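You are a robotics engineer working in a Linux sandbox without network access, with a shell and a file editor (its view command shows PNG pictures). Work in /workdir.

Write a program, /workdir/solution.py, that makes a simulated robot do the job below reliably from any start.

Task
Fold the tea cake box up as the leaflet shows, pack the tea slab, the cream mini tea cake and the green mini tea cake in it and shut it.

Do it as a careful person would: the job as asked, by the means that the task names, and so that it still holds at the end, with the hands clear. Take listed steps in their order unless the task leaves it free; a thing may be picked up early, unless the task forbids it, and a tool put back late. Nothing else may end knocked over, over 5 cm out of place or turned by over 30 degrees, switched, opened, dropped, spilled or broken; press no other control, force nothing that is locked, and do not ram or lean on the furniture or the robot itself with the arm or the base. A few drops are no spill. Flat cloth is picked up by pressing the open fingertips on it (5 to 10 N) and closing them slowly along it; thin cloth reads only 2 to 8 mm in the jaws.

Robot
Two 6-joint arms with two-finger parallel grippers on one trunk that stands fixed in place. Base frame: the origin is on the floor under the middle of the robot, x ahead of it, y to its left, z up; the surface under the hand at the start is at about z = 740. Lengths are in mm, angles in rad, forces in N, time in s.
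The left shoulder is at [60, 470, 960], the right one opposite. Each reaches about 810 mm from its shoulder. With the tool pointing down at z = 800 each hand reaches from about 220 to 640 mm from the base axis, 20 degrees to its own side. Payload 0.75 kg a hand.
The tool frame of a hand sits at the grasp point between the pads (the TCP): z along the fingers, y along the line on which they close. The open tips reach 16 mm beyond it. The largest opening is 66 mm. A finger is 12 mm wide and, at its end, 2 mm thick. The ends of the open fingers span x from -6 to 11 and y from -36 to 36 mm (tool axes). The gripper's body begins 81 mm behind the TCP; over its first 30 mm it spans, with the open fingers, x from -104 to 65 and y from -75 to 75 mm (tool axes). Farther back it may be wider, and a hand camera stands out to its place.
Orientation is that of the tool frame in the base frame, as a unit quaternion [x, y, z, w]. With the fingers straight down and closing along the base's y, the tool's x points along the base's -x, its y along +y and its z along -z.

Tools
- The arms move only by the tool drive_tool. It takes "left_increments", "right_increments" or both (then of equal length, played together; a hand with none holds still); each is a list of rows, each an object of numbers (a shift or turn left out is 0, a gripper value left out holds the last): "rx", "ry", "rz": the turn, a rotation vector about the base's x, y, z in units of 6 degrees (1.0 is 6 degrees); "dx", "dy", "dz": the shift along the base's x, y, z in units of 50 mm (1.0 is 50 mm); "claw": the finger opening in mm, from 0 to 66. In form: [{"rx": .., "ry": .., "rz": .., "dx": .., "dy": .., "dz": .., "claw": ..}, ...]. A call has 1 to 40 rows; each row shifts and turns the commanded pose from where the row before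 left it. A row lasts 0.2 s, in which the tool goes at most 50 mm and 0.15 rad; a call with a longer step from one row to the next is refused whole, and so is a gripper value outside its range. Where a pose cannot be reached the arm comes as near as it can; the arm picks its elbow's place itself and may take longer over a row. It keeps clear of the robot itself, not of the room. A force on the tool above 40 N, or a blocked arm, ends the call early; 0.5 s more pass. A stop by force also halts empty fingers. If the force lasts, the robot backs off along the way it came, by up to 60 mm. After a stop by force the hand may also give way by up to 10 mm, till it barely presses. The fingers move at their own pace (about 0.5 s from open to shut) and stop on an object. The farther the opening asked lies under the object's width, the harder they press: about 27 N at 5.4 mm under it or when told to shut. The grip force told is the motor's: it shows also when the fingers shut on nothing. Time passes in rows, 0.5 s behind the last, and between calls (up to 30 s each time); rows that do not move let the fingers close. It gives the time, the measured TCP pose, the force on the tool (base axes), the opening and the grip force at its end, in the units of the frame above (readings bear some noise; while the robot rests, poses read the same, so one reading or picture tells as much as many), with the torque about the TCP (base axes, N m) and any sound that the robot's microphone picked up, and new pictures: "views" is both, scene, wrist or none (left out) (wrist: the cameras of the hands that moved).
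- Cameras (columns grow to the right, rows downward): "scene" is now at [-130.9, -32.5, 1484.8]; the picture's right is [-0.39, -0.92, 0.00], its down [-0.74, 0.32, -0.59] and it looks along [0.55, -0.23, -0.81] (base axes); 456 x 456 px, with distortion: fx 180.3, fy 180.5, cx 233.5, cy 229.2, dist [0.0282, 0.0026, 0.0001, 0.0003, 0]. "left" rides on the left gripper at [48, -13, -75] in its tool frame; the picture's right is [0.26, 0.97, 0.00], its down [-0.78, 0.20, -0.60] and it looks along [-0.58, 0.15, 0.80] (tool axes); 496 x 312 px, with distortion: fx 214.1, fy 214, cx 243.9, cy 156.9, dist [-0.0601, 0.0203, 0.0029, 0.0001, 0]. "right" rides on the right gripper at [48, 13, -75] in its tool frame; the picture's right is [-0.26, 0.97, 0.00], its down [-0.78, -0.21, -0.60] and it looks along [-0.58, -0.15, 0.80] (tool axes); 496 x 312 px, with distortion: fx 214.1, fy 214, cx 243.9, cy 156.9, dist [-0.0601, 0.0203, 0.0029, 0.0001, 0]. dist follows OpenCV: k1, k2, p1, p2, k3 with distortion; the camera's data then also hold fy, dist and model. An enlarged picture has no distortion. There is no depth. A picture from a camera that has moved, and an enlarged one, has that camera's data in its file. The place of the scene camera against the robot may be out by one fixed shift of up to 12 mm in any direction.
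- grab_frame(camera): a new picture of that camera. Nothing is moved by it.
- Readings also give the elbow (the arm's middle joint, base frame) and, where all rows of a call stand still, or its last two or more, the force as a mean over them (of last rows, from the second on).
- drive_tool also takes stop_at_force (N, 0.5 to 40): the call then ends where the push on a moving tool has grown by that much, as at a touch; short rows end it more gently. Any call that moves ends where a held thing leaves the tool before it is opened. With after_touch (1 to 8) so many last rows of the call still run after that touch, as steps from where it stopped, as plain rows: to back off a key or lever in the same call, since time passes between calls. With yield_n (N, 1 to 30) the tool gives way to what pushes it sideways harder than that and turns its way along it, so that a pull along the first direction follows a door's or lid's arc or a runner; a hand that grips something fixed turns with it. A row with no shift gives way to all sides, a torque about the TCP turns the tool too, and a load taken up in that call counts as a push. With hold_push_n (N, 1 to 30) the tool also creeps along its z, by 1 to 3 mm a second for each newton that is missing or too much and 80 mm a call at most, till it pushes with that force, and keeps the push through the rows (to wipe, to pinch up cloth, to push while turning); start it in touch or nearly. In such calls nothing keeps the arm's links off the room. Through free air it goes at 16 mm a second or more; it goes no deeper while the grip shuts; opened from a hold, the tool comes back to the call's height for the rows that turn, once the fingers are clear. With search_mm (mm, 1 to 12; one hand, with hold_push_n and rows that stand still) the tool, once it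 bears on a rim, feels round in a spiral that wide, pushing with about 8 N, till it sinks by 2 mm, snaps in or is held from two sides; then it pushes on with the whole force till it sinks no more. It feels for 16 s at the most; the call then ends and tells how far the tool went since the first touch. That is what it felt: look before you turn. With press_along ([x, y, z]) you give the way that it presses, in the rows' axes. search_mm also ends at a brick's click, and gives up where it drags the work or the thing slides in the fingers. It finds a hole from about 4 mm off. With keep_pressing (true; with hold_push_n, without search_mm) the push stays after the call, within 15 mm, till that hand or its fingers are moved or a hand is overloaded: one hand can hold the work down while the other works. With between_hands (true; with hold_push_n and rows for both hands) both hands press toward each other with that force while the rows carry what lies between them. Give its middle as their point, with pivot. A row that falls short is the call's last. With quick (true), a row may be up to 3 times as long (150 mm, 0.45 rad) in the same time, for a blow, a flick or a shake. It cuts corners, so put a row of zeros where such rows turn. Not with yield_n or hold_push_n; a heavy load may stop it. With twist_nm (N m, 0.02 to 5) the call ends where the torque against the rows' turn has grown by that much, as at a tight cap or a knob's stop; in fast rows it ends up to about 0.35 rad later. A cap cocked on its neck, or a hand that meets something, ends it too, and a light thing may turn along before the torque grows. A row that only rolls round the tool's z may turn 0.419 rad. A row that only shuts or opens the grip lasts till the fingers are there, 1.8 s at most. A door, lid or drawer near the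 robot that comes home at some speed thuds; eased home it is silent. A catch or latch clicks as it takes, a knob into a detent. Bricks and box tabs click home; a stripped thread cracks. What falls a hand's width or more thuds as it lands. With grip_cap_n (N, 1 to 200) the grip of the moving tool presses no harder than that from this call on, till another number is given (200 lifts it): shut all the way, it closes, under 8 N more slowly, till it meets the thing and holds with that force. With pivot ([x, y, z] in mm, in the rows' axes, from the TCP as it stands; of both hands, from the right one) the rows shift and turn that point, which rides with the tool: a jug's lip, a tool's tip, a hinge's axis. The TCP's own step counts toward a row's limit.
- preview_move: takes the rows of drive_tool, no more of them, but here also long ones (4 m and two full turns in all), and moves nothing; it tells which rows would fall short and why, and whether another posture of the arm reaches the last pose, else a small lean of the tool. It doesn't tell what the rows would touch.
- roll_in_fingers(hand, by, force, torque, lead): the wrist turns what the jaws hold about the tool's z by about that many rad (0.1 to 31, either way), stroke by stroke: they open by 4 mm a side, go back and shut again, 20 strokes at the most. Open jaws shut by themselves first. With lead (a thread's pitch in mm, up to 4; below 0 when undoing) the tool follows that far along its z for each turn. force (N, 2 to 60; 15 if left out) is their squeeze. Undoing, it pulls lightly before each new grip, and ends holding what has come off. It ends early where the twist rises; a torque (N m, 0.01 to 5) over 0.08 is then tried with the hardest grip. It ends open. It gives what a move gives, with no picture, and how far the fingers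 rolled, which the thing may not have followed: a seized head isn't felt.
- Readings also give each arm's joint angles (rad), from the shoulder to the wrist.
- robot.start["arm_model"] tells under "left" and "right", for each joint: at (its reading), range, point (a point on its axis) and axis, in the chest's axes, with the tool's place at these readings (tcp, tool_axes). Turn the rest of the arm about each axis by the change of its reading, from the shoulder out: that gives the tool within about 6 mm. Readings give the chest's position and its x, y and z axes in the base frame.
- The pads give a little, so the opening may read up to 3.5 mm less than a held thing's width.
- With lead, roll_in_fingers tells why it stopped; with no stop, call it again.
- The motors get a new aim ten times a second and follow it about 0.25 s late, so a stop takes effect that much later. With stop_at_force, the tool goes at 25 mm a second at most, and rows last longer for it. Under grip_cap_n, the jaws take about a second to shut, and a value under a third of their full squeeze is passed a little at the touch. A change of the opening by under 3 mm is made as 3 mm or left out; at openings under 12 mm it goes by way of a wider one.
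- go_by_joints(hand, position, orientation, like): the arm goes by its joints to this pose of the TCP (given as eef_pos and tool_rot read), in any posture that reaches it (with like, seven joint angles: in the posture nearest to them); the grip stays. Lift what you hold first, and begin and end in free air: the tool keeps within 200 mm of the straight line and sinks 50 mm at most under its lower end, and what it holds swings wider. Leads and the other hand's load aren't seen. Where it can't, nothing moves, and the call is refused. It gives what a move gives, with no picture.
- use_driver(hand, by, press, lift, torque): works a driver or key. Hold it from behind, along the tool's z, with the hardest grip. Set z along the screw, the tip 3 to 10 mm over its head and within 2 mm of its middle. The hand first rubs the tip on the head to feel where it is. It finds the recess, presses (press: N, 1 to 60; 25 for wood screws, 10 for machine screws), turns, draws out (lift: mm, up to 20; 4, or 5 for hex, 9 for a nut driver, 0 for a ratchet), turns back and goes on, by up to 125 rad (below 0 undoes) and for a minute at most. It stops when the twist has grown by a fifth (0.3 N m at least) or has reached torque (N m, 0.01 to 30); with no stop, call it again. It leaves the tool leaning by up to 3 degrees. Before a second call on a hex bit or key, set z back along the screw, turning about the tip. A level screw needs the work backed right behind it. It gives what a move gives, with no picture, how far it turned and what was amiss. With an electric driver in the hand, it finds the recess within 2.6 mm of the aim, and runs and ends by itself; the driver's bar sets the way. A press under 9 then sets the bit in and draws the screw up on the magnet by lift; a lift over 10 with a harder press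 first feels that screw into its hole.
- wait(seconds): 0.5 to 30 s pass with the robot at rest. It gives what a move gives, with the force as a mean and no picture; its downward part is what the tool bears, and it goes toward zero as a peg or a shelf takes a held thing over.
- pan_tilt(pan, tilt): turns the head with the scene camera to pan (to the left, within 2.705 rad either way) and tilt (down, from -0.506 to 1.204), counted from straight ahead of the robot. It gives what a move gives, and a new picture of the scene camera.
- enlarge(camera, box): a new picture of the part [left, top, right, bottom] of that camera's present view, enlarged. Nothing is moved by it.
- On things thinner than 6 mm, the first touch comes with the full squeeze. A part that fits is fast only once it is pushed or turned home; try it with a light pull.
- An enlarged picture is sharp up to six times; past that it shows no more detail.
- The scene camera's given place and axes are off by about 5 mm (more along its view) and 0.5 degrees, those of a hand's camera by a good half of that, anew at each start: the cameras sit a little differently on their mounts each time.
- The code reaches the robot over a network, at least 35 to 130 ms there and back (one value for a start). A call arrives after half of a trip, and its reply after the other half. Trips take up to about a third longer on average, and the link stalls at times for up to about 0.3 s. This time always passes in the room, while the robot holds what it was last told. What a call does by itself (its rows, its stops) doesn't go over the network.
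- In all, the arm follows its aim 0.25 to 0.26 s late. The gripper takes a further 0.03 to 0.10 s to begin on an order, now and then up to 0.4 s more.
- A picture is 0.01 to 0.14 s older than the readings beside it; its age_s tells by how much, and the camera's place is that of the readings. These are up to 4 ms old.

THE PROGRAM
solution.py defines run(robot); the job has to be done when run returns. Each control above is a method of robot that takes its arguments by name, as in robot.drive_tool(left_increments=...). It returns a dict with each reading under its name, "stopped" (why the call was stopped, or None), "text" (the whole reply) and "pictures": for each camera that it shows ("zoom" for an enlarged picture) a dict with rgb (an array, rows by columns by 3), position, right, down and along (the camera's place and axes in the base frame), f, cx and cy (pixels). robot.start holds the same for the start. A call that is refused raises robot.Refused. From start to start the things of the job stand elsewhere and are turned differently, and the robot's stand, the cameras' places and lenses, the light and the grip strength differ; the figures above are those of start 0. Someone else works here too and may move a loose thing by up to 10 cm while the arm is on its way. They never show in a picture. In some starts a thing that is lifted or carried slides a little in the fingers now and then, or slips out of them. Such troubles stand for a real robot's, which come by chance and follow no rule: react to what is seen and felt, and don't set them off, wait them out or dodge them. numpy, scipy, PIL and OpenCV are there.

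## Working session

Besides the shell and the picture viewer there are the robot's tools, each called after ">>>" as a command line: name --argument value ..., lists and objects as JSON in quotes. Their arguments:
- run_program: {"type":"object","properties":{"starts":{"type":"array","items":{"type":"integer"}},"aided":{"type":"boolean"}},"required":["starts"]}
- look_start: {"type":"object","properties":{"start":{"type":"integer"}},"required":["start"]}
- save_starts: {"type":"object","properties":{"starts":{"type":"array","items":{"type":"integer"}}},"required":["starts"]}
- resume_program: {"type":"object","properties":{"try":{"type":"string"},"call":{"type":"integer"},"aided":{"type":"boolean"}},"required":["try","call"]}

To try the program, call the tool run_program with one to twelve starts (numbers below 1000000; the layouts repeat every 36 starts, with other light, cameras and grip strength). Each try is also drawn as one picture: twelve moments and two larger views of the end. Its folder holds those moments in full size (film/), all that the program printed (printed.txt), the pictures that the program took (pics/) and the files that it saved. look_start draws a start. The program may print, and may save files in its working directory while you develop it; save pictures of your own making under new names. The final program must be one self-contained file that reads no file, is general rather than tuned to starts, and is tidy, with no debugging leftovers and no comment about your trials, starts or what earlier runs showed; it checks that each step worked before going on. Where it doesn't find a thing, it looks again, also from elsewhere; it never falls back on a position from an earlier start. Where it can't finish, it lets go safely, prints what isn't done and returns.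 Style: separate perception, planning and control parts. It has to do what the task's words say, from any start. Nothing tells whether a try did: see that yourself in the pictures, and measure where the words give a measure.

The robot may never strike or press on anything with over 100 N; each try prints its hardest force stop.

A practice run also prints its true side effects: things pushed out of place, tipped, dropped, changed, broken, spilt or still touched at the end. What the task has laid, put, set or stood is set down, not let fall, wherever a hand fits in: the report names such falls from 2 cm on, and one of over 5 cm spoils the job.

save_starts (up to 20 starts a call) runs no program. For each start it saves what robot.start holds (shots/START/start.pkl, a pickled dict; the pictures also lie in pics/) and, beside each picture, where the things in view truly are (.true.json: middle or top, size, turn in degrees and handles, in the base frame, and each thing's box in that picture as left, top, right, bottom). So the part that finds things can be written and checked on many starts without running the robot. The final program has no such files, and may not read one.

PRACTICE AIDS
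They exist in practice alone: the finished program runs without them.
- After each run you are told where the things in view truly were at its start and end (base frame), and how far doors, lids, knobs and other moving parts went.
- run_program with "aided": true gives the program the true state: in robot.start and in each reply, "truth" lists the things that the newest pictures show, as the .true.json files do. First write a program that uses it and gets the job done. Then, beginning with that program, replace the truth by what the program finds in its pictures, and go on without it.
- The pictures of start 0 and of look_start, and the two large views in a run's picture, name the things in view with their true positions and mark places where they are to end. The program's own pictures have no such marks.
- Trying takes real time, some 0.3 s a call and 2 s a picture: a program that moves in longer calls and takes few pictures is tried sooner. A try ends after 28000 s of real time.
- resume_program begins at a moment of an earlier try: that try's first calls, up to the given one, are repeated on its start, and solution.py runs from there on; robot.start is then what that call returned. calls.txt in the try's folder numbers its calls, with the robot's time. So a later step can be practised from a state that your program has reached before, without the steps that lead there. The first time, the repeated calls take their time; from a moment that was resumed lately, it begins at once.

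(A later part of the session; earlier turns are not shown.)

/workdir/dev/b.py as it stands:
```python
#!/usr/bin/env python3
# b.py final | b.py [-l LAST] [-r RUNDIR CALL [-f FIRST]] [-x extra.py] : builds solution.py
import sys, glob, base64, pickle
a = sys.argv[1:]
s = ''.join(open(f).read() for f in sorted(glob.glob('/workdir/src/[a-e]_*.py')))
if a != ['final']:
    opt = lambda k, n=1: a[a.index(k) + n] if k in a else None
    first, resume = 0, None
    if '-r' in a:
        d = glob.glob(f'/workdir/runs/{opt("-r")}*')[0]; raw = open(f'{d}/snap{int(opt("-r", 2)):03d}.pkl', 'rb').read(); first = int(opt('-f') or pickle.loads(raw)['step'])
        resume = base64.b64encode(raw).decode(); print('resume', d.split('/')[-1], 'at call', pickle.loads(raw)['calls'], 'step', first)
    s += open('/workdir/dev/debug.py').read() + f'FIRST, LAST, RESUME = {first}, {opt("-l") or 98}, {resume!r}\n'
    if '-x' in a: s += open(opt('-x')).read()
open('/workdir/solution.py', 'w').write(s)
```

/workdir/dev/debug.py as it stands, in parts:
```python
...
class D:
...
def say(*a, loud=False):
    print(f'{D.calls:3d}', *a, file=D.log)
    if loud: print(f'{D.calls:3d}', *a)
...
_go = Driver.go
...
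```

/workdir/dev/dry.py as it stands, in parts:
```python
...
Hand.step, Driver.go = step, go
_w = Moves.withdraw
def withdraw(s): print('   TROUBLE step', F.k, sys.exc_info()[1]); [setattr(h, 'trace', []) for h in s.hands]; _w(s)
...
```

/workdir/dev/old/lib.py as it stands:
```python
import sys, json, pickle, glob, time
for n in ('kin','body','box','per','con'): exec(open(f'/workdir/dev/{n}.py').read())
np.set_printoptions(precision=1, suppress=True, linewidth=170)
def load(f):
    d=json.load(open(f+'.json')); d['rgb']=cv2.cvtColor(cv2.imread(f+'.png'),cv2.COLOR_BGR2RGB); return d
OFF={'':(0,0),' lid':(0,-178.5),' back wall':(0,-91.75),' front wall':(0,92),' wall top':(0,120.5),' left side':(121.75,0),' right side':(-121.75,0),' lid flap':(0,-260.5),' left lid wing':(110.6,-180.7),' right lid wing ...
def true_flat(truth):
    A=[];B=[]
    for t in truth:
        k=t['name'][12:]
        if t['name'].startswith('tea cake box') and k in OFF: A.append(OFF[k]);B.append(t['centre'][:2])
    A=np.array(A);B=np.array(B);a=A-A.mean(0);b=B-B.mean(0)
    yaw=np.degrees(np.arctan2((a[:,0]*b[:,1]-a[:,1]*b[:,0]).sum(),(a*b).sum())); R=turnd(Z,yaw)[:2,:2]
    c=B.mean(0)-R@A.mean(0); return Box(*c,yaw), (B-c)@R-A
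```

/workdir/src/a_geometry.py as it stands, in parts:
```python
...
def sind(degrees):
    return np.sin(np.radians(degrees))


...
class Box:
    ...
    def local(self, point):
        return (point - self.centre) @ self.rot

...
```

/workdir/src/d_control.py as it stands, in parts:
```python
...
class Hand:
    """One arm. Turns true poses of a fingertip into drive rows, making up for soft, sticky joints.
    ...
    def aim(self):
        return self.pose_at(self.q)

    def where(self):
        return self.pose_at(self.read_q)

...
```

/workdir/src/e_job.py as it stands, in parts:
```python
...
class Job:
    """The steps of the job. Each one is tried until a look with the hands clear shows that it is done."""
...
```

>>> run_program --starts '[5,1,8]' --aided true

```text
start 5: the program ran to its end; ended at 1174 s after 507 calls; force stops 0; side effects: none; picture: runs/051_start5/film.png
truly, at the start (base frame, mm): tea cake box middle [394.0, 104.0, 741.0], turned 177.0 degrees; tea slab middle [381.0, -268.0, 750.0], turned 155.0 degrees; tea cake box inside top [393.0, 102.0, 743.0], turned 177.0 degrees; mini tea cake middle [490.0, -294.0, 750.0], turned -36.0 degrees; mini tea cake middle [350.0, -437.0, 750.0], turned 154.0 degrees; tea cake box back wall middle [389.0, 12.0, 741.0], turned to -0.0 degrees (shut 90.0, open 0.0); tea cake box right back ear middle [268.0, 19.0, 741.0], turned to 0.0 degrees (shut 90.0, open 0.0); tea cake box right side middle [272.0, 110.0, 741.0], turned to 0.0 degrees (shut 90.0, open 0.0); tea cake box lid middle [385.0, -74.0, 741.0], turned to -0.0 degrees (shut 90.0, open 0.0); tea cake box right lid wing middle [274.0, -71.0, 741.0], turned to 0.0 degrees (shut 90.0, open 0.0); tea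 cake box front wall middle [398.0, 196.0, 741.0], turned to -0.0 degrees (shut 90.0, open 0.0); tea cake box right front ear middle [277.0, 202.0, 741.0], turned to -0.0 degrees (shut 90.0, open 0.0); tea cake box left back ear middle [510.0, 7.0, 741.0], turned to 0.0 degrees (shut 90.0, open 0.0); tea cake box left side middle [515.0, 98.0, 741.0], turned to 0.0 degrees (shut 90.0, open 0.0); tea cake box wall top middle [400.0, 224.0, 741.0], turned to -0.0 degrees (shut 90.0, open 0.0); tea cake box left lid wing middle [495.0, -83.0, 741.0], turned to 0.0 degrees (shut 90.0, open 0.0)
truly, at the end (base frame, mm): tea cake box middle [349.0, 48.0, 741.0], turned 166.0 degrees; tea slab middle [342.0, -305.0, 750.0], turned -180.0 degrees; tea cake box inside top [348.0, 47.0, 743.0], turned 166.0 degrees; mini tea cake middle [490.0, -294.0, 750.0], turned -36.0 degrees; mini tea cake middle [350.0, -437.0, 750.0], turned 154.0 degrees; tea cake box lid flap middle [287.0, -205.0, 742.0], turned to 0.1 degrees (shut 90.0, open 0.0); tea cake box wall top middle [372.0, 143.0, 784.0], turned to 29.9 degrees (shut 90.0, open 0.0); tea cake box inner wall middle [366.0, 122.0, 798.0], turned to 74.2 degrees (shut 90.0, open 0.0); tea cake box right front ear middle [295.0, 131.0, 770.0], turned to 81.3 degrees (shut 90.0, open 0.0); tea cake box left lid wing middle [413.0, -154.0, 742.0], turned to 0.1 degrees (shut 90.0, open 0.0); tea cake box front wall middle [368.0, 128.0, 761.0], turned to 52.1 degrees (shut 90.0, open 0.0); leaflet middle [643.0, 285.0, 873.0], turned -82.0 degrees; tea cake box lid middle [306.0, -125.0, 742.0], turned to -0.0 degrees (shut 90.0, open 0.0); tea cake box left front ear middle [437.0, 98.0, 772.0], turned to 77.8 degrees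 (shut 90.0, open 0.0); tea cake box right side middle [251.0, 72.0, 766.0], turned to 82.1 degrees (shut 90.0, open 0.0); tea cake box right lid wing middle [198.0, -102.0, 742.0], turned to 0.3 degrees (shut 90.0, open 0.0)
truly, parts that move: tea cake box back wall turns from 90 (shut) to 0 (open) degrees: -0 at the start, -0.3 to 0.2 on the way, 0.1 at the end; tea cake box right back ear turns from 90 (shut) to 0 (open) degrees: 0 at the start, -58 to 172 on the way, 91.8 at the end; tea cake box right side turns from 90 (shut) to 0 (open) degrees: 0 at the start, 0 to 156.1 on the way, 82.1 at the end; tea cake box lid turns from 90 (shut) to 0 (open) degrees: -0 at the start, -0.3 to 0.2 on the way, -0 at the end; tea cake box right lid wing turns from 90 (shut) to 0 (open) degrees: 0 at the start, 0 to 0.3 on the way, 0.3 at the end; tea cake box front wall turns from 90 (shut) to 0 (open) degrees: -0 at the start, -0.1 to 94.3 on the way, 52.1 at the end; tea cake box right front ear turns from 90 (shut) to 0 (open) degrees: -0 at the start, -58 to 117.3 on the way, 81.3 at the end; tea cake box left back ear turns from 90 (shut) to 0 (open) degrees: 0 at the start, -25.8 to 172 on the way, 93.6 at the end
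 39 bench 232 564 box [396.2 102.7  -3.1]
186 TROUBLE the fingertip slipped off the edge
198 TROUBLE the fingertip slipped off the edge
210 TROUBLE the fingertip slipped off the edge
222 TROUBLE the fingertip slipped off the edge
263 TROUBLE the inner wall does not go down
319 TROUBLE the box cannot be brought within reach
372 TROUBLE the box cannot be brought within reach
504 TROUBLE the box cannot be brought within reach
506 TROUBLE the box cannot be brought within reach
Stopped, because the box cannot be brought within reach. Not done: roll the front wall over the ears; fold the far wing; fold the near wing; fold the flap; pack the tea slab; pack the cream cake; pack the green cake; shut the lid
507 end t=1174 fw=56 top=5 inn=74 bw=0 lid=0 flap=0 FS=79 Ffe=76 Fbe=95 Fw=0 NS=82 Nfe=81 Nbe=95 Nw=0

start 1: the program ran to its end; ended at 775 s after 330 calls; force stops 0; side effects: none; picture: runs/051_start1/film.png
truly, at the start (base frame, mm): tea cake box middle [455.0, 257.0, 741.0], turned 142.0 degrees; tea slab middle [436.0, -70.0, 750.0], turned 70.0 degrees; tea cake box inside top [454.0, 256.0, 743.0], turned 142.0 degrees; mini tea cake middle [320.0, -108.0, 750.0], turned -62.0 degrees; mini tea cake middle [542.0, -185.0, 750.0], turned -139.0 degrees; tea cake box lid flap middle [294.0, 52.0, 741.0], turned to 0.0 degrees (shut 90.0, open 0.0); tea cake box left lid wing middle [430.0, 46.0, 741.0], turned to 0.0 degrees (shut 90.0, open 0.0); tea cake box lid middle [345.0, 117.0, 741.0], turned to -0.0 degrees (shut 90.0, open 0.0); tea cake box right lid wing middle [256.0, 183.0, 741.0], turned to 0.0 degrees (shut 90.0, open 0.0); tea cake box back wall middle [398.0, 185.0, 741.0], turned to -0.0 degrees (shut 90.0, open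 0.0); tea cake box left back ear middle [494.0, 110.0, 741.0], turned to 0.0 degrees (shut 90.0, open 0.0); tea cake box right back ear middle [303.0, 260.0, 741.0], turned to 0.0 degrees (shut 90.0, open 0.0); tea cake box right side middle [359.0, 332.0, 741.0], turned to 0.0 degrees (shut 90.0, open 0.0); tea cake box left side middle [550.0, 182.0, 741.0], turned to 0.0 degrees (shut 90.0, open 0.0); tea cake box front wall middle [511.0, 329.0, 741.0], turned to -0.0 degrees (shut 90.0, open 0.0); tea cake box right front ear middle [416.0, 405.0, 741.0], turned to -0.0 degrees (shut 90.0, open 0.0)
truly, at the end (base frame, mm): tea cake box middle [392.0, 47.0, 741.0], turned 177.0 degrees; tea slab middle [426.0, -406.0, 750.0], turned 180.0 degrees; tea cake box inside top [392.0, 46.0, 743.0], turned 177.0 degrees; mini tea cake middle [337.0, -306.0, 750.0], turned -63.0 degrees; mini tea cake middle [521.0, -303.0, 750.0], turned -139.0 degrees; blue sample tube middle [478.0, -560.0, 803.0], turned -90.0 degrees; tea cake box inner wall middle [399.0, 185.0, 780.0], turned to 9.7 degrees (shut 90.0, open 0.0); tea cake box lid flap middle [380.0, -213.0, 742.0], turned to 0.2 degrees (shut 90.0, open 0.0); tea cake box wall top middle [398.0, 163.0, 762.0], turned to 10.4 degrees (shut 90.0, open 0.0); filling block middle [450.0, -620.0, 754.0], turned -90.0 degrees; tea cake box right front ear middle [325.0, 118.0, 770.0], turned to 82.1 degrees (shut 90.0, open 0.0); tea cake box front wall middle [397.0, 137.0, 751.0], turned to 21.4 degrees (shut 90.0, open 0.0); tea cake box lid middle [384.0, -131.0, 742.0], turned to -0.1 degrees (shut 90.0, open 0.0); tea cake box right lid wing middle [273.0, -128.0, 742.0], turned to 0.2 degrees (shut 90.0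, open 0.0); tea cake box left front ear middle [472.0, 114.0, 773.0], turned to 75.0 degrees (shut 90.0, open 0.0); tea cake box left lid wing middle [494.0, -139.0, 742.0], turned to 0.2 degrees (shut 90.0, open 0.0)
truly, parts that move: tea cake box lid flap turns from 90 (shut) to 0 (open) degrees: 0 at the start, 0 to 0.2 on the way, 0.2 at the end; tea cake box left lid wing turns from 90 (shut) to 0 (open) degrees: 0 at the start, 0 to 0.2 on the way, 0.2 at the end; tea cake box lid turns from 90 (shut) to 0 (open) degrees: -0 at the start, -0.3 to 0.1 on the way, -0.1 at the end; tea cake box right lid wing turns from 90 (shut) to 0 (open) degrees: 0 at the start, 0 to 0.2 on the way, 0.2 at the end; tea cake box back wall turns from 90 (shut) to 0 (open) degrees: -0 at the start, -0.3 to 0.3 on the way, 0.1 at the end; tea cake box left back ear turns from 90 (shut) to 0 (open) degrees: 0 at the start, -25.6 to 172 on the way, 93.8 at the end; tea cake box right back ear turns from 90 (shut) to 0 (open) degrees: 0 at the start, -69.5 to 172 on the way, 94.2 at the end; tea cake box right side turns from 90 (shut) to 0 (open) degrees: 0 at the start, 0 to 160.5 on the way, 83.2 at the end
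 39 bench 248 640 box [455.  256.3 -38. ]
 63 TROUBLE the cream cake has moved
147 TROUBLE the fingertip slipped off the edge
159 TROUBLE the fingertip slipped off the edge
171 TROUBLE the fingertip slipped off the edge
329 TROUBLE it did not hold
Stopped, because it did not hold. Not done: crease the inner wall; roll the front wall over the ears; fold the far wing; fold the near wing; fold the flap; pack the tea slab; pack the cream cake; pack the green cake; shut the lid
330 end t=775 fw=0 top=7 inn=30 bw=0 lid=0 flap=0 FS=77 Ffe=75 Fbe=94 Fw=0 NS=82 Nfe=83 Nbe=95 Nw=0

start 8: the program ran to its end; ended at 525 s after 215 calls; force stops 0; side effects: none; picture: runs/051_start8/film.png
truly, at the start (base frame, mm): tea cake box middle [343.0, 135.0, 741.0], turned 179.0 degrees; tea slab middle [426.0, -229.0, 750.0], turned 161.0 degrees; tea cake box inside top [343.0, 133.0, 743.0], turned 179.0 degrees; mini tea cake middle [356.0, -328.0, 750.0], turned 5.0 degrees; mini tea cake middle [311.0, -215.0, 750.0], turned 135.0 degrees; tea cake box back wall middle [341.0, 43.0, 741.0], turned to -0.0 degrees (shut 90.0, open 0.0); tea cake box lid middle [340.0, -43.0, 741.0], turned to -0.0 degrees (shut 90.0, open 0.0); tea cake box left back ear middle [463.0, 42.0, 741.0], turned to 0.0 degrees (shut 90.0, open 0.0); tea cake box right back ear middle [220.0, 46.0, 741.0], turned to 0.0 degrees (shut 90.0, open 0.0); tea cake box lid flap middle [338.0, -125.0, 741.0], turned to 0.0 degrees (shut 90.0, open 0.0); tea cake box left side middle [465.0, 133.0, 741.0], turned to 0.0 degrees (shut 90.0, open 0.0); tea cake box left lid wing middle [450.0, -48.0, 741.0], turned to 0.0 degrees (shut 90.0, open 0.0); tea cake box right side middle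 [221.0, 137.0, 741.0], turned to 0.0 degrees (shut 90.0, open 0.0); tea cake box right lid wing middle [229.0, -44.0, 741.0], turned to 0.0 degrees (shut 90.0, open 0.0); tea cake box front wall middle [345.0, 227.0, 741.0], turned to -0.0 degrees (shut 90.0, open 0.0); tea cake box wall top middle [345.0, 255.0, 741.0], turned to -0.0 degrees (shut 90.0, open 0.0)
truly, at the end (base frame, mm): tea cake box middle [335.0, 55.0, 742.0], turned -179.0 degrees; tea slab middle [372.0, -431.0, 750.0], turned 1.0 degrees; tea cake box inside top [335.0, 53.0, 743.0], turned -179.0 degrees; mini tea cake middle [356.0, -328.0, 750.0], turned 5.0 degrees; mini tea cake middle [434.0, -305.0, 750.0], turned 135.0 degrees; tea cake box lid flap middle [340.0, -205.0, 742.0], turned to 0.3 degrees (shut 90.0, open 0.0); tea cake box inner wall middle [332.0, 203.0, 742.0], turned to 0.0 degrees (shut 90.0, open 0.0); tea cake box wall top middle [332.0, 175.0, 742.0], turned to 0.4 degrees (shut 90.0, open 0.0); leaflet middle [637.0, 325.0, 873.0], turned -85.0 degrees; blue sample tube middle [378.0, -710.0, 803.0], turned -90.0 degrees; tea cake box front wall middle [333.0, 147.0, 741.0], turned to -0.0 degrees (shut 90.0, open 0.0); tea cake box right front ear middle [218.0, 140.0, 764.0], turned to -31.7 degrees (shut 90.0, open 0.0); tea cake box lid middle [339.0, -123.0, 741.0], turned to 0.0 degrees (shut 90.0, open 0.0); tea cake box left front ear middle [454.0, 150.0, 742.0], turned to 0.4 degrees (shut 90.0, open 0.0); tea cake box right lid wing middle [228.0, -129.0, 742.0], turned to 0.3 degrees (shut 90.0, open 0.0); tea cake box left lid wing middle [449.0, -124.0, 742.0], turned to 0.3 degrees (shut 90.0, open 0.0)
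truly, parts that move: tea cake box back wall turns from 90 (shut) to 0 (open) degrees: -0 at the start, -0 to 0.2 on the way, -0 at the end; tea cake box lid turns from 90 (shut) to 0 (open) degrees: -0 at the start, -0.1 to -0 on the way, 0 at the end; tea cake box left back ear turns from 90 (shut) to 0 (open) degrees: 0 at the start, 0 to 0.6 on the way, 0.5 at the end; tea cake box right back ear turns from 90 (shut) to 0 (open) degrees: 0 at the start, -67.2 to 0.3 on the way, -31.8 at the end; tea cake box lid flap turns from 90 (shut) to 0 (open) degrees: 0 at the start, 0 to 0.3 on the way, 0.3 at the end; tea cake box left side turns from 90 (shut) to 0 (open) degrees: 0 at the start, 0 to 0.4 on the way, 0.3 at the end; tea cake box left lid wing turns from 90 (shut) to 0 (open) degrees: 0 at the start, 0 to 0.4 on the way, 0.3 at the end; tea cake box right side turns from 90 (shut) to 0 (open) degrees: 0 at the start, 0 to 159.5 on the way, 81.2 at the end
 39 bench 230 524 box [339.4 134.3  -1.2]
 79 TROUBLE a move was cut short (row 6 (row 6: the arm would meet the robot's body; short by 6.0 mm and 0.0 rad))
 92 TROUBLE a move was cut short (row 6 (row 6: the arm would meet the robot's body; short by 7.0 mm and 0.0 rad))
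171 TROUBLE a move was cut short (row 2 (row 2: the arm would meet the robot's body; short by 4.0 mm and 0.0 rad))
214 TROUBLE a move was cut short (row 2 (row 2: the arm would meet the robot's body; short by 4.0 mm and 0.0 rad))
Stopped, because a move was cut short (row 2 (row 2: the arm would meet the robot's body; short by 4.0 mm and 0.0 rad)). Not done: fold the far back ear in; fold the far front ear in; fold the near back ear in; fold the near front ear in; crease the inner wall; roll the front wall over the ears; fold the far wing; fold the near wing; fold the flap; pack the tea slab; pack the cream cake; pack the green cake; shut the lid
215 end t=525 fw=0 top=0 inn=0 bw=0 lid=0 flap=0 FS=-1 Ffe=6 Fbe=1 Fw=0 NS=81 Nfe=-33 Nbe=-32 Nw=0
```

```bash
cd /workdir && sed -i 's/Moves.withdraw/Moves.let_go/g' dev/dry.py; awk '$1>=60 && $1<=112' runs/051_start8/log.txt | cut -c1-170; awk '$1>=150 && $1<=172' runs/051_start8/log.txt | cut -c1-170
```

```text
 60 poise_over R[-28,-349,84] e[-2,1,0] F[-2,-4,1] o66 
 61 carry R[-29,-350,44] e[-3,-1,0] F[0,0,2] o66 
 62   green cake right 1.00/48 [ 305.4 -215.7   -0.1  740.3] shift [-0.9 -0.8 -0.1  0.1] true [ 311. -215.  750.] 135.0
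 66 grip R[-28,-353,8] e[-2,-2,-1] F[-1,-1,2] o66 
 67 grip R[-28,-354,8] e[-2,-3,-2] F[-1,-2,2] o55 
 68 carry R[100,-441,38] e[0,-2,1] F[-5,-3,0] o55 
 69   green cake right 0.76/29 [ 429.5 -307.     0.   764.8] shift [-0.1  1.6  0.  -4. ] true [ 435. -303.  781.] 135.0
 72 set_down R[101,-443,87] e[0,-2,0] F[0,0,-4] o63 
 75   t<look 0.78/286 [339.4 134.3  -1.2] err [-3.6 -0.7 -0.2] 
 77 confirm L[-85,52,78] e[0,2,-2] F[1,-1,2] o0 R[78,-229,80] e[-2,-1,0] F[-5,-4,1] o17 
 78   t<confirm 0.74/231 [339.4 134.3  -1.3] err [-3.6 -0.7 -0.3] 
 79 station L[-87,52,20] e[0,0,0] F[1,0,2] o0 R[77,-229,16] e[0,0,0] F[1,1,3] o0 
 79 TROUBLE a move was cut short (row 6 (row 6: the arm would meet the robot's body; short by 6.0 mm and 0.0 rad))
 86   t<look 0.73/266 [339.4 134.2  -1.3] err [-3.6 -0.8 -0.3] FS=79(0) Ffe=13(-0) Fbe=-1(0) 
 86 === 2 fold the near side wall t=188
 88   cream cake scene 0.71/40 [ 350.2 -327.7   -1.9  740.1] shift [-0.1  0.  -0.2  0.1] true [ 356. -328.  750.] 5.0
 90 confirm L[-87,51,78] e[-2,1,-2] F[1,-1,2] o0 R[80,-227,82] e[0,1,2] F[-4,-5,1] o0 
 91   t<confirm 0.72/217 [339.5 134.2  -1.3] err [-3.5 -0.8 -0.3] 
 92 station L[-87,51,21] e[0,0,0] F[1,-1,3] o0 R[79,-228,16] e[0,0,0] F[0,-1,1] o0 
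 92 TROUBLE a move was cut short (row 6 (row 6: the arm would meet the robot's body; short by 7.0 mm and 0.0 rad))
 99   t<look 0.88/321 [339.4 134.   -1.2] err [-3.6 -1.  -0.2] NS=37(0) Nfe=-6(-0) Nbe=0(0) 
101   cream cake scene 0.70/39 [ 350.2 -327.7   -1.8  740.1] shift [ 0.  -0.   0.1  0.1] true [ 356. -328.  750.] 5.0
103 confirm L[-3,48,78] e[-3,-2,-2] F[1,-2,1] o0 R[-1,-228,79] e[-1,0,-1] F[-3,-4,1] o0 
104   t<confirm 0.89/258 [339.5 134.   -1.2] err [-3.5 -1.  -0.2] 
105 station L[-3,49,2] e[-3,-1,-1] F[-1,2,12] o0 R[-4,-228,3] e[-4,0,0] F[-2,-3,14] o0 
106 drag L[72,-27,2] e[1,1,-1] F[-2,6,10] o0 R[78,-304,3] e[1,2,0] F[-4,-1,10] o0 box=[403, 67, 3] 
108   t<look 0.68/255 [400.2  64.7   2.4] err [-2.8 -2.3 -0.6] 
109 confirm L[-3,48,81] e[-3,-2,1] F[-5,4,1] o0 R[0,-227,81] e[0,1,1] F[-4,-3,0] o0 
110   t<confirm 0.69/222 [400.   64.9   2.5] err [-3.  -2.1 -0.5] 
111 station L[-3,50,2] e[-3,0,-1] F[-2,3,11] o0 R[0,-228,3] e[0,0,1] F[-3,-1,10] o0 
112 drag L[9,38,2] e[-2,-2,-1] F[-4,3,10] o0 R[-1,-240,3] e[-1,-2,1] F[3,3,3] o0 box=[410, 55, 1] 
150 drag L[-78,53,2] e[-3,2,-1] F[3,-2,4] o0 R[-83,-229,4] e[-3,-2,1] F[3,0,4] o0 Nfe=-32 box=[349, 57, 0] 
152   t<look 0.92/342 [344.9  55.9   0.1] err [-4.1 -1.1  0.1] 
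153 confirm L[0,93,80] e[0,-2,0] F[-1,1,2] o0 R[143,-71,84] e[-3,1,4] F[-7,-6,1] o66 
154   t<confirm 0.94/312 [345.   55.8   0.1] err [-4.  -1.2  0.1] 
155 pin L[0,93,2] e[0,-2,0] F[-2,3,16] o0 
156   s<pin 0.72/74 [346.6  54.2   0.1] err [-3.4 -1.8  0.1] 
157 swing_ear R[56,-42,75] e[0,1,2] F[0,0,-4] o66 
158 pinch_ear R[93,-19,31] e[-1,2,5] F[-7,-8,2] o0 
159 pinch_ear R[87,-80,76] e[0,0,2] F[0,0,-3] o66 
164   t<look 0.93/354 [346.1  54.9   0. ] err [-3.9 -1.1  0. ] FS=-0(0) Fbe=1(1) 
166   cream cake scene 0.71/40 [ 349.8 -328.3   -2.1  740.2] shift [ 0.  -0.  -0.   0.2] true [ 356. -328.  750.] 5.0
168 confirm L[84,47,81] e[-1,-3,1] F[-5,4,1] o0 R[-83,-230,79] e[-3,-2,-1] F[0,-1,2] o5 
169   t<confirm 0.92/320 [346.2  54.9   0. ] err [-3.8 -1.1  0. ] 
170 station L[83,48,2] e[-2,-2,0] F[1,0,10] o0 R[-82,-229,3] e[-2,-1,0] F[-1,-2,10] o0 
171 drag L[67,49,2] e[0,0,0] F[7,-3,3] o0 R[-95,-230,3] e[0,0,0] F[4,2,2] o0 box=[337, 57, 1] 
171 TROUBLE a move was cut short (row 2 (row 2: the arm would meet the robot's body; short by 4.0 mm and 0.0 rad))
```

```bash
cd /workdir && awk '$1>=57 && $1<=76' runs/051_start1/log.txt | cut -c1-170; echo; grep -v "confirm" runs/051_start1/log.txt | awk '$1>=96 && $1<=190' | cut -c1-170
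```

```text
 59   t<look 0.95/349 [454.9 256.3 -38. ] err [-0.1 -0.7  0. ] 
 60   transfer cream cake [ 320.4 -109.1   -0.   740.5] 5 facing 0 lean 20 -> [ 340. -307.    0.  740.] facing 0 lean 20 4.0s
 61 poise_over R[117,-367,88] e[-2,4,4] F[-4,-4,1] o64 
 62 carry R[117,-369,48] e[-2,2,3] F[0,0,2] o64 
 63   cream cake right FAIL 0.10/5 [ 321.9 -111.     0.1  740.5] shift [ 1.5 -1.9  0.1  0. ] true [330. -62. 751.] -64.0
 63 TROUBLE the cream cake has moved
 66   t<look 0.95/349 [455.  256.3 -38. ] err [-0.  -0.7  0. ] 
 67   cream cake scene FAIL 0.11/6 [ 322.  -107.6    0.6  740. ] shift [1.6 1.6 0.6 0. ] true [331. -58. 750.] -64.0
 68   find_tea cream cake [332. -60.   0.] 0.63
 69   transfer cream cake [331.3 -58.9  -0.4 740.5] 5 facing -45 lean 20 -> [ 340. -307.    0.  740.] facing -45 lean 20 3.1s
 70 poise_over R[95,-322,86] e[-1,3,2] F[-4,-4,1] o64 
 71 carry R[94,-324,45] e[-2,0,0] F[-2,-2,2] o64 
 72   cream cake right 1.00/48 [332.1 -58.9  -0.2 741.3] shift [0.8 0.  0.1 0.8] true [331. -58. 750.] -64.0
 75 grip R[97,-323,11] e[0,1,1] F[-2,-2,3] o64 
 76 grip R[97,-322,11] e[0,2,1] F[0,0,3] o55 

 97 set_down R[390,-536,87] e[2,2,3] F[-1,0,-2] o53 
100   t<look 0.95/349 [455.  256.3 -38. ] err [-0.  -0.7  0. ] 
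104 station L[-88,47,2] e[-3,-3,-1] F[-3,1,12] o0 R[77,-228,3] e[-3,0,0] F[0,0,8] o0 
105 drag L[-47,-228,1] e[-2,0,-1] F[-3,7,13] o0 R[257,-349,-1] e[1,-4,-4] F[6,4,-2] o0 box=[384, 80, -7] 
107   t<look FAIL 0.27/101 [367.6  73.1  -2.5] err [-16.4  -5.9   5.5] 
109   t<find_box 0.94/347 [384.9  78.3  -7.5] err [ 0.9 -0.7  0.5] 
112 station L[-88,50,2] e[-3,0,-1] F[-1,1,10] o0 R[79,-227,2] e[-1,1,-1] F[0,-1,8] o0 
113 drag L[-111,13,2] e[-3,0,-1] F[-4,7,13] o0 R[95,-243,2] e[4,-2,-1] F[0,-1,7] o0 box=[371, 56, -1] 
115   t<look 0.95/356 [372.1  54.8  -1.4] err [ 1.1 -1.2 -0.4] 
118 pin R[0,-19,3] e[0,1,0] F[-3,-5,20] o0 
119   s<pin 0.89/125 [371.7  54.9  -1.3] err [ 0.7 -1.1 -0.3] 
120 touch_down L[153,31,0] e[-2,-4,2] F[-5,3,4] o66 
121 bite L[145,37,4] e[-2,2,4] F[9,3,1] o66 R[1,-17,3] e[1,3,0] F[-6,0,19] o0 FS=4 
122 pry L[132,43,27] e[-6,8,2] F[14,1,1] o66 FS=32 box=[367, 58, 1] 
123 pry L[155,34,4] e[0,-1,4] F[-8,4,2] o66 R[-1,-16,3] e[-2,4,0] F[0,2,18] o0 FS=10 
124 bite L[139,34,1] e[-8,-1,1] F[0,4,1] o66 R[-1,-16,3] e[-2,4,0] F[-2,1,18] o0 FS=12 
125 push_over L[63,32,20] e[10,-3,16] F[2,-2,26] o66 R[-1,-16,3] e[-2,4,0] F[-2,1,16] o0 Fbe=-26 FS=147 Ffe=-26 
126 push_over L[116,35,98] e[-2,0,1] F[2,-1,-3] o66 R[-2,-16,3] e[-2,4,0] F[0,0,18] o0 Fbe=-13 FS=77 Ffe=-13 
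131   t<look 0.94/378 [366.8  57.8   1.7] err [-0.2 -1.2 -0.3] FS=79(77) Ffe=-12(-13) Fbe=-14(-13) 
131 === 2 fold the near side wall t=276
133   cream cake scene 0.77/44 [ 337.6 -306.4    0.5  740.2] shift [-0.7  0.8  0.2  0.2] true [ 337. -306.  750.] -63.0
137 station L[-90,51,1] e[-5,1,-1] F[-1,2,13] o0 R[79,-228,2] e[-1,0,-1] F[-2,-2,9] o0 
138 drag L[-21,48,2] e[-2,0,-1] F[-3,2,9] o0 R[142,-240,2] e[5,-5,-1] F[-3,-2,5] o0 box=[425, 51, 1] 
140   t<look 1.00/402 [425.3  51.    1.3] err [ 1.3 -0.   0.3] 
143 pin L[-5,19,2] e[-5,-1,-1] F[-1,2,21] o0 
144   s<pin 0.98/117 [426.1  51.3   1.2] err [1.1 0.3 0.2] 
145 touch_down R[-156,-33,1] e[-1,2,4] F[-1,-2,6] o66 
146 bite L[-5,19,2] e[-5,-1,-1] F[6,1,17] o0 R[-146,-34,2] e[1,1,1] F[-10,1,0] o66 
147 pry R[-88,-46,38] e[51,-11,12] F[0,-1,-4] o66 box=[426, 53, 2] 
147 TROUBLE the fingertip slipped off the edge
152   t<look 1.00/401 [427.4  51.1   1.7] err [ 0.4 -0.9 -0.3] NS=0(0) Nfe=-0(0) Nbe=0(0) 
155 pin L[-5,18,2] e[-5,-2,-1] F[-2,1,20] o0 box=[427, 51, 2] 
156   s<pin 0.99/114 [428.3  51.5   1.6] err [ 1.3  0.5 -0.4] 
157 touch_down R[-157,-33,1] e[-2,2,3] F[-3,-4,6] o66 
158 bite L[-5,19,2] e[-4,-1,-1] F[6,1,19] o0 R[-145,-33,2] e[2,2,1] F[-12,-2,0] o66 
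159 pry R[-79,-53,37] e[60,-18,11] F[0,0,-4] o66 NS=6 box=[430, 54, 2] 
159 TROUBLE the fingertip slipped off the edge
164   t<look 1.00/402 [431.1  52.    2.2] err [ 1.1 -0.   0.2] NS=5(6) Nfe=0(0) Nbe=1(0) box=[430, 52, 2] 
167 pin L[-5,18,2] e[-5,-2,-1] F[-2,2,20] o0 
168   s<pin 0.98/112 [431.3  52.5   2.2] err [1.3 0.5 0.2] 
169 touch_down R[-159,-33,1] e[-4,2,4] F[-3,-5,11] o66 
170 bite L[-5,19,2] e[-5,-1,-1] F[7,2,19] o0 R[-144,-34,1] e[3,1,0] F[-14,-2,-1] o66 box=[431, 54, 2] 
171 pry R[-92,-42,37] e[45,-7,11] F[-4,-1,-4] o66 NS=92 box=[434, 56, 3] 
171 TROUBLE the fingertip slipped off the edge
176   t<look 0.99/334 [435.1  53.8   3.1] err [ 1.1 -0.2  0.1] NS=47(45) Nfe=-1(0) Nbe=-2(0) NS=45 box=[434, 54, 3] 
179 pin L[-3,19,2] e[-3,-1,-1] F[-4,3,20] o0 
180   s<pin 0.99/93 [435.9  54.3   3.1] err [1.9 0.3 0.1] 
181 touch_down R[-156,-32,1] e[-1,3,4] F[-3,-6,9] o66 
182 bite L[-4,18,2] e[-3,-1,-1] F[0,4,20] o0 R[-125,-38,7] e[22,-3,6] F[0,0,0] o66 
183 push_over L[-2,20,2] e[-1,0,-1] F[0,4,23] o0 R[-53,-30,17] e[-1,5,12] F[-9,-10,27] o66 Nbe=-70 NS=160 Nfe=-76 
184 push_over L[-2,20,2] e[-2,0,-1] F[-2,3,22] o0 R[-116,-35,100] e[1,0,1] F[3,2,-3] o66 Nbe=-34 NS=84 Nfe=-37 box=[436, 55, 3] 
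189   t<look 1.00/402 [436.4  54.9   3. ] err [ 0.4 -0.1  0. ] NS=82(84) Nfe=-36(-37) Nbe=-34(-34) 
189 === 3 fold the far back ear in t=415
```

```bash
cd /workdir && cat > /tmp/x1.py <<'EOF'
_to = Hand.to
def to(self, *a, **k):
    _to(self, *a, **k)
    if sys._getframe(1).f_code.co_name == 'pry':
        _go(D.job.moves.driver); b = D.job.box; p, r = self.where(); v = b.local(p); A = D.ang['NS']
        say('   ', v, 'aim', b.local(self.aim()[0]), 'NS', A, 'edge z', round(50.5 * sind(A), 1), 'lean', round(np.degrees(np.arcsin(abs(r[2, 1]))), 1), 'F', D.reading[self.name + '_force'], D.box)
Hand.to = to
Job.TRIES = 2
EOF
python3 dev/b.py -r 051_start1 140 -l 2 -x /tmp/x1.py
```

```text
resume 051_start1 at call 140 step 2
```

>>> resume_program --try "051_start1" --call 140 --aided true

```text
start 1: the program ran to its end; ended at 374 s after 45 calls; force stops 0; side effects: none; picture: runs/052_start1/film.png
truly, at the start (base frame, mm): tea cake box middle [455.0, 257.0, 741.0], turned 142.0 degrees; tea slab middle [436.0, -70.0, 750.0], turned 70.0 degrees; tea cake box inside top [454.0, 256.0, 743.0], turned 142.0 degrees; mini tea cake middle [320.0, -108.0, 750.0], turned -62.0 degrees; mini tea cake middle [542.0, -185.0, 750.0], turned -139.0 degrees; tea cake box lid flap middle [294.0, 52.0, 741.0], turned to 0.0 degrees (shut 90.0, open 0.0); tea cake box left lid wing middle [430.0, 46.0, 741.0], turned to 0.0 degrees (shut 90.0, open 0.0); tea cake box lid middle [345.0, 117.0, 741.0], turned to -0.0 degrees (shut 90.0, open 0.0); tea cake box right lid wing middle [256.0, 183.0, 741.0], turned to 0.0 degrees (shut 90.0, open 0.0); tea cake box back wall middle [398.0, 185.0, 741.0], turned to -0.0 degrees (shut 90.0, open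 0.0); tea cake box left back ear middle [494.0, 110.0, 741.0], turned to 0.0 degrees (shut 90.0, open 0.0); tea cake box right back ear middle [303.0, 260.0, 741.0], turned to 0.0 degrees (shut 90.0, open 0.0); tea cake box right side middle [359.0, 332.0, 741.0], turned to 0.0 degrees (shut 90.0, open 0.0); tea cake box left side middle [550.0, 182.0, 741.0], turned to 0.0 degrees (shut 90.0, open 0.0); tea cake box front wall middle [511.0, 329.0, 741.0], turned to -0.0 degrees (shut 90.0, open 0.0); tea cake box right front ear middle [416.0, 405.0, 741.0], turned to -0.0 degrees (shut 90.0, open 0.0)
truly, at the end (base frame, mm): tea cake box middle [430.0, 55.0, 741.0], turned -178.0 degrees; tea slab middle [426.0, -406.0, 750.0], turned 180.0 degrees; tea cake box inside top [431.0, 53.0, 743.0], turned -178.0 degrees; mini tea cake middle [337.0, -306.0, 750.0], turned -63.0 degrees; mini tea cake middle [521.0, -303.0, 750.0], turned -139.0 degrees; blue sample tube middle [478.0, -560.0, 803.0], turned -90.0 degrees; tea cake box inner wall middle [425.0, 203.0, 742.0], turned to 0.0 degrees (shut 90.0, open 0.0); tea cake box lid flap middle [441.0, -205.0, 742.0], turned to 0.1 degrees (shut 90.0, open 0.0); filling block middle [450.0, -620.0, 754.0], turned -90.0 degrees; tea cake box right front ear middle [311.0, 138.0, 764.0], turned to -34.6 degrees (shut 90.0, open 0.0); tea cake box wall top middle [426.0, 175.0, 742.0], turned to 0.0 degrees (shut 90.0, open 0.0); tea cake box right lid wing middle [327.0, -131.0, 742.0], turned to 0.1 degrees (shut 90.0, open 0.0); tea cake box front wall middle [427.0, 147.0, 742.0], turned to 0.0 degrees (shut 90.0, open 0.0); tea cake box lid middle [437.0, -123.0, 742.0], turned to -0.0 degrees (shut 90.0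, open 0.0); tea cake box left front ear middle [536.0, 151.0, 764.0], turned to -13.0 degrees (shut 90.0, open 0.0); tea cake box right side middle [330.0, 51.0, 766.0], turned to 81.8 degrees (shut 90.0, open 0.0)
truly, parts that move: tea cake box lid flap turns from 90 (shut) to 0 (open) degrees: 0 at the start, 0 to 0.1 on the way, 0.1 at the end; tea cake box left lid wing turns from 90 (shut) to 0 (open) degrees: 0 at the start, 0 to 0.1 on the way, 0.1 at the end; tea cake box lid turns from 90 (shut) to 0 (open) degrees: -0 at the start, -0.3 to -0 on the way, -0 at the end; tea cake box right lid wing turns from 90 (shut) to 0 (open) degrees: 0 at the start, 0 to 0.2 on the way, 0.1 at the end; tea cake box back wall turns from 90 (shut) to 0 (open) degrees: -0 at the start, -0 to 0.2 on the way, 0 at the end; tea cake box left back ear turns from 90 (shut) to 0 (open) degrees: 0 at the start, -25.6 to 0.2 on the way, -13 at the end; tea cake box right back ear turns from 90 (shut) to 0 (open) degrees: 0 at the start, -68.3 to 0.2 on the way, -32.4 at the end; tea cake box right side turns from 90 (shut) to 0 (open) degrees: 0 at the start, 0 to 159.8 on the way, 81.8 at the end
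156 TROUBLE the fingertip slipped off the edge
The box is folded, packed and shut.
185 end t=374 fw=0 top=0 inn=0 bw=0 lid=0 flap=0 FS=78 Ffe=-12 Fbe=-13 Fw=0 NS=80 Nfe=-33 Nbe=-32 Nw=0
```

```bash
cd /workdir && grep -v confirm runs/052_start1/log.txt | cut -c1-150
```

```text
141 === 2 fold the near side wall t=298
144 pin L[-5,19,2] e[-5,-1,-1] F[-4,3,22] o0 
145   s<pin 0.98/116 [425.9  51.3   1.2] err [1.9 0.3 0.2] 
146 touch_down R[-157,-34,1] e[-2,1,3] F[0,-3,8] o66 
147 bite L[-5,19,2] e[-4,0,-1] F[4,3,17] o0 R[-146,-34,1] e[1,1,1] F[-11,-2,2] o66 
148     [-144.7  -34.6    1.8] aim [-145.7  -35.     2.4] NS 0.0 edge z 0.0 lean 9.7 F [-12.9, -3.7, -4.1] [426.  52.   2.]
149     [-144.2  -34.6    3.6] aim [-145.5  -35.     5.1] NS 2.3 edge z 2.0 lean 9.7 F [-12.6, -2.8, -5.4] [426.  52.   2.]
150     [-143.7  -34.5    6.8] aim [-145.2  -35.     7.7] NS 6.0 edge z 5.3 lean 9.7 F [-12.5, -4.3, -6.0] [426.  52.   2.]
151     [-142.7  -33.9    9.2] aim [-144.8  -35.    10.3] NS 8.7 edge z 7.6 lean 9.6 F [-13.4, -4.3, -5.3] [427.  53.   2.]
152     [-141.5  -33.5   12.4] aim [-144.2  -35.    12.9] NS 12.2 edge z 10.7 lean 9.8 F [-13.2, -4.2, -5.6] [427.  53.   2.]
153     [-102.8  -41.    27.7] aim [-143.5  -35.    15.4] NS 0.1 edge z 0.1 lean 11.6 F [1.7, 0.2, -3.3] [427.  53.   2.]
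154     [-92.7 -45.4  32.3] aim [-142.3  -35.    18.8] NS 0.1 edge z 0.1 lean 11.8 F [-0.5, 1.4, -3.4] [427.  53.   2.]
155     [-92.8 -44.7  33.3] aim [-141.  -35.   22.] NS 0.1 edge z 0.1 lean 11.7 F [-0.3, 0.2, -4.0] [427.  53.   2.]
156     [-91.1 -44.8  37.7] aim [-138.9  -35.    25.9] NS 0.1 edge z 0.1 lean 11.8 F [-1.0, 0.2, -3.1] [427.  53.   2.]
156 TROUBLE the fingertip slipped off the edge
161   t<look 1.00/402 [428.1  52.    2. ] err [ 1.1  0.  -0. ] NS=0(0) Nfe=-1(0) Nbe=-0(0) box=[427, 52, 2] 
164 pin L[-2,19,2] e[-2,-1,-1] F[-4,5,21] o0 
165   s<pin 0.99/110 [428.9  52.4   1.9] err [ 1.9  0.4 -0.1] 
166 touch_down R[-156,-33,1] e[-1,2,3] F[-3,-5,8] o66 
167 bite L[-2,20,2] e[-1,0,-1] F[5,3,17] o0 R[-145,-35,1] e[2,0,0] F[-14,-3,4] o66 
168     [-144.8  -34.9    1.1] aim [-145.2  -35.     2.7] NS 0.2 edge z 0.2 lean 9.5 F [-13.8, -2.7, -4.1] [429.  54.   2.]
169     [-143.3  -34.4    3.1] aim [-145.1  -35.     5.3] NS 2.5 edge z 2.2 lean 9.7 F [-13.7, -1.6, -5.9] [430.  54.   2.]
170     [-143.1  -34.3    5.9] aim [-144.8  -35.     7.9] NS 5.5 edge z 4.8 lean 9.7 F [-14.4, -4.5, -6.0] [430.  54.   2.]
171     [-142.9  -34.1    8.1] aim [-144.3  -35.    10.5] NS 8.4 edge z 7.4 lean 9.5 F [-16.0, -5.9, -5.7] [430.  55.   2.]
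172     [-142.2  -34.2   11.3] aim [-143.8  -35.    13.1] NS 12.0 edge z 10.5 lean 9.6 F [-14.8, -4.1, -5.3] [430.  55.   2.]
173     [-141.7  -34.1   13.6] aim [-143.   -35.    15.7] NS 14.7 edge z 12.8 lean 9.6 F [-15.4, -4.8, -6.1] [430.  55.   2.]
174     [-140.5  -34.2   17.5] aim [-141.9  -35.    19. ] NS 19.5 edge z 16.9 lean 9.6 F [-16.0, -6.2, -3.7] [430.  55.   2.]
175     [-137.8  -34.    23.1] aim [-140.5  -35.    22.3] NS 26.6 edge z 22.6 lean 9.7 F [-18.0, -7.3, -1.0] [430.  55.   2.]
176     [-132.7  -33.5   31.4] aim [-138.5  -35.    26.2] NS 37.8 edge z 31.0 lean 10.0 F [-17.9, -11.4, 4.0] [430.  55.   2.]
177 pry L[0,21,2] e[1,2,-1] F[0,4,24] o0 R[-156,-37,3] e[-1,-2,2] F[0,-1,3] o66 NS=27 box=[430, 55, 2] 
178 bite L[0,21,2] e[0,2,-1] F[2,3,21] o0 R[-132,-38,5] e[15,-3,4] F[-1,1,0] o66 NS=30 
179 push_over L[0,21,2] e[1,2,-1] F[2,4,19] o0 R[-55,-30,16] e[-3,5,11] F[-7,-7,24] o66 Nfe=-71 NS=160 Nbe=-68 
180 push_over L[0,21,2] e[1,2,-1] F[-1,2,22] o0 R[-118,-36,100] e[-1,-1,1] F[1,1,-4] o66 Nfe=-35 NS=82 Nbe=-32 
185   t<look 0.99/396 [431.1  54.6   2.3] err [ 1.1 -0.4  0.3] NS=80(82) Nfe=-33(-35) Nbe=-32(-32) 
185 end t=374 fw=0 top=0 inn=0 bw=0 lid=0 flap=0 FS=78 Ffe=-12 Fbe=-13 Fw=0 NS=80 Nfe=-33 Nbe=-32 Nw=0
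```

```bash
cd /workdir && grep -v "confirm" runs/051_start5/log.txt | awk '$1>=104 && $1<=275' | grep -v "^...   s<pin\|station\| pin " | cut -c1-190
```

```text
106   t<look 0.99/430 [415.1  55.7   1.6] err [ 2.1 -1.3 -0.4] NS=81(82) Nfe=-35(-35) Nbe=-34(-34) 
106 === 3 fold the far back ear in t=233
113 drag L[-48,52,3] e[-5,1,0] F[2,-2,4] o0 R[-52,-229,4] e[-1,-2,1] F[3,1,3] o0 Nfe=-33 box=[374, 56, 0] 
115   t<look 1.01/417 [375.8  55.3   0.2] err [ 1.8 -0.7  0.2] 
120 swing_ear R[57,-44,73] e[1,-1,0] F[0,-1,-3] o66 Fbe=78 FS=72 
121 pinch_ear R[94,-23,30] e[0,-2,4] F[-10,-13,5] o8 Fbe=172 FS=89 
122 pinch_ear R[89,-82,74] e[2,-2,0] F[0,0,-3] o66 Fbe=95 FS=75 
127   t<look 1.00/440 [376.6  55.3   0.4] err [ 1.6 -0.7 -0.6] FS=77(75) Fbe=95(95) 
127 === 4 fold the far front ear in t=288
132 swing_ear L[55,42,74] e[0,-1,1] F[-1,0,-4] o66 FS=65 Ffe=76 
133 nudge_wall L[118,14,77] e[1,-1,1] F[-1,1,-3] o66 FS=78 
138   t<look 1.01/439 [376.9  55.5   0.4] err [ 1.9 -0.5 -0.6] FS=79(78) Ffe=76(75) 
138 === 5 fold the near back ear in t=319
145 drag L[17,50,3] e[0,0,0] F[-4,3,10] o0 R[16,-229,4] e[1,-1,1] F[-3,-1,10] o0 box=[391, 56, 1] 
147   t<look 1.00/447 [392.8  55.5   0.8] err [ 1.8 -0.5 -0.2] 
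152 swing_ear R[-53,-44,74] e[2,-1,1] F[-1,-1,-3] o66 Nbe=82 
153 pinch_ear R[-92,-21,29] e[2,0,3] F[-4,-9,2] o9 Nbe=172 NS=91 
154 pinch_ear R[-85,-81,75] e[2,-1,1] F[0,0,-3] o64 Nbe=95 NS=81 
159   t<look 1.00/447 [393.4  55.1   0.8] err [ 1.4 -0.9 -0.2] NS=81(81) Nbe=96(95) 
159 === 6 fold the near front ear in t=372
164 swing_ear L[-54,42,74] e[1,-2,1] F[0,0,-3] o66 NS=72 Nfe=81 
165 nudge_wall L[-118,13,79] e[-1,-2,3] F[-1,0,-2] o66 NS=82 
170   t<look 1.00/458 [394.2  56.6   0.9] err [ 1.2 -1.4 -0.1] NS=82(82) Nfe=82(81) box=[393, 58, 1] 
170 === 7 crease the inner wall t=405
177 drag L[-8,41,3] e[0,0,0] F[-1,2,10] o0 R[-14,-238,4] e[-2,-1,1] F[2,2,4] o0 box=[385, 50, 0] 
179   t<look 1.00/467 [387.1  48.3  -0.1] err [ 1.1 -0.7 -0.1] 
184 touch_down L[41,178,0] e[-1,-2,3] F[1,-1,11] o35 
185 bite L[41,172,1] e[-1,0,0] F[1,7,0] o36 R[4,82,4] e[-2,1,1] F[-2,-8,21] o0 box=[385, 48, 0] 
186 pry L[34,130,41] e[-8,-30,8] F[0,1,-3] o35 
186 TROUBLE the fingertip slipped off the edge
191   t<look 1.00/470 [386.7  48.8  -0.9] err [ 1.7 -1.2  0.1] inn=1(0) box=[385, 50, -1] 
196 touch_down L[41,179,0] e[-1,-1,3] F[-1,2,10] o35 
197 bite L[41,172,0] e[-1,0,0] F[0,10,3] o36 R[4,82,4] e[-2,1,1] F[3,-1,20] o0 
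198 pry L[30,129,38] e[-12,-32,5] F[-1,2,-6] o35 
198 TROUBLE the fingertip slipped off the edge
203   t<look 1.00/478 [386.7  49.2  -1.8] err [ 1.7 -0.8  0.2] inn=0(-0) 
208 touch_down L[41,179,0] e[-1,-1,3] F[2,0,11] o35 
209 bite L[42,172,1] e[0,0,1] F[0,12,2] o37 R[4,83,4] e[-2,1,1] F[-1,-9,23] o0 
210 pry L[31,129,38] e[-11,-32,5] F[0,2,-5] o34 top=1 
210 TROUBLE the fingertip slipped off the edge
215   t<look 1.00/489 [386.7  49.9  -2.2] err [ 1.7 -1.1 -0.2] inn=2(1) 
220 touch_down L[40,178,0] e[-2,-2,3] F[-1,0,10] o35 
221 bite L[41,172,0] e[-1,0,0] F[1,12,2] o38 R[8,82,4] e[2,1,1] F[1,-6,21] o0 box=[385, 51, -3] 
222 pry L[42,141,49] e[0,-19,16] F[-1,9,8] o36 top=13 inn=54 
222 TROUBLE the fingertip slipped off the edge
227   t<look 1.00/473 [385.4  50.8  -3.6] err [ 1.4 -1.2 -0.6] inn=31(30) top=1 inn=30 
232 touch_down L[43,179,0] e[1,-1,3] F[-1,1,8] o35 top=-2 inn=11 
233 bite L[39,164,3] e[-3,-8,2] F[1,1,-1] o35 R[14,-37,4] e[0,3,1] F[-1,-4,22] o0 top=1 inn=27 box=[384, 53, -3] 
234 push_over L[30,69,3] e[-12,-8,-2] F[-5,2,14] o35 R[14,-37,4] e[0,3,1] F[-1,-2,21] o0 FS=92 top=2 inn=74 Ffe=125 
235 push_over L[41,142,101] e[-1,1,2] F[-1,1,-4] o35 R[14,-37,4] e[0,3,1] F[0,-1,21] o0 FS=71 inn=73 Ffe=76 
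240   t<look 0.90/415 [385.9  51.3  -3.7] err [ 0.9 -1.7  0.3] inn=66(73) 
240 === 8 roll the front wall over the ears t=568
245 grip L[36,123,36] e[1,0,4] F[1,0,2] o45 
246 grip L[36,123,35] e[1,0,3] F[2,-1,5] o2 inn=87 
247 lift_front_wall L[33,115,58] e[-2,1,4] F[1,-1,1] o66 fw=11 inn=66 
248 raise_front_wall L[34,51,72] e[-1,3,3] F[0,4,3] o66 NS=80 fw=81 Nfe=88 FS=70 Ffe=86 
249 roll_inner_wall L[38,42,58] e[3,-4,10] F[-4,3,10] o52 fw=92 Nfe=99 FS=72 inn=72 Ffe=105 
250 roll_inner_wall L[38,45,57] e[3,-2,7] F[6,-5,5] o52 fw=89 Nfe=90 inn=75 Ffe=102 
251 roll_inner_wall L[38,46,56] e[3,0,7] F[5,-4,6] o52 fw=88 inn=77 Ffe=101 
252 roll_inner_wall L[37,47,55] e[2,0,6] F[4,-3,8] o52 inn=79 
253 roll_inner_wall L[37,45,53] e[2,-2,3] F[2,-2,12] o53 fw=90 FS=74 inn=80 Ffe=105 
254 roll_inner_wall L[36,42,50] e[1,-5,3] F[0,-2,17] o53 fw=93 Nfe=108 FS=76 Ffe=110 
255 roll_inner_wall L[36,41,48] e[1,-6,3] F[1,-2,17] o52 fw=94 Nfe=117 FS=77 top=4 inn=83 Ffe=113 
256 roll_inner_wall L[36,41,47] e[1,-6,4] F[0,-2,18] o51 FS=78 inn=85 
257 roll_inner_wall L[36,41,47] e[1,-6,5] F[0,-2,18] o51 top=5 Ffe=114 
258 roll_inner_wall L[36,41,47] e[1,-6,5] F[2,-3,19] o51 FS=79 inn=86 
259 roll_inner_wall L[36,41,47] e[1,-6,5] F[1,-2,18] o51 
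260 roll_inner_wall L[36,42,46] e[1,-5,5] F[1,-2,18] o50 top=6 
261 roll_inner_wall L[36,42,46] e[1,-5,5] F[0,-1,18] o51 FS=80 inn=87 
262 roll_inner_wall L[36,42,46] e[1,-5,5] F[3,-4,19] o50 NS=81 inn=88 
263 roll_inner_wall L[36,42,45] e[1,-5,5] F[1,-1,20] o49 fw=93 top=7 
263 TROUBLE the inner wall does not go down
268   t<look 0.94/471 [373.   35.6  -6. ] err [ 1.  -1.4 -0. ] fw=53(53) NS=82 fw=53 Nfe=82 FS=78 top=2 inn=75 Ffe=79 box=[372, 37, -6] 
275 drag L[-6,-36,3] e[-5,3,0] F[3,-4,3] o0 inn=76 box=[372, 50, -6] 
```

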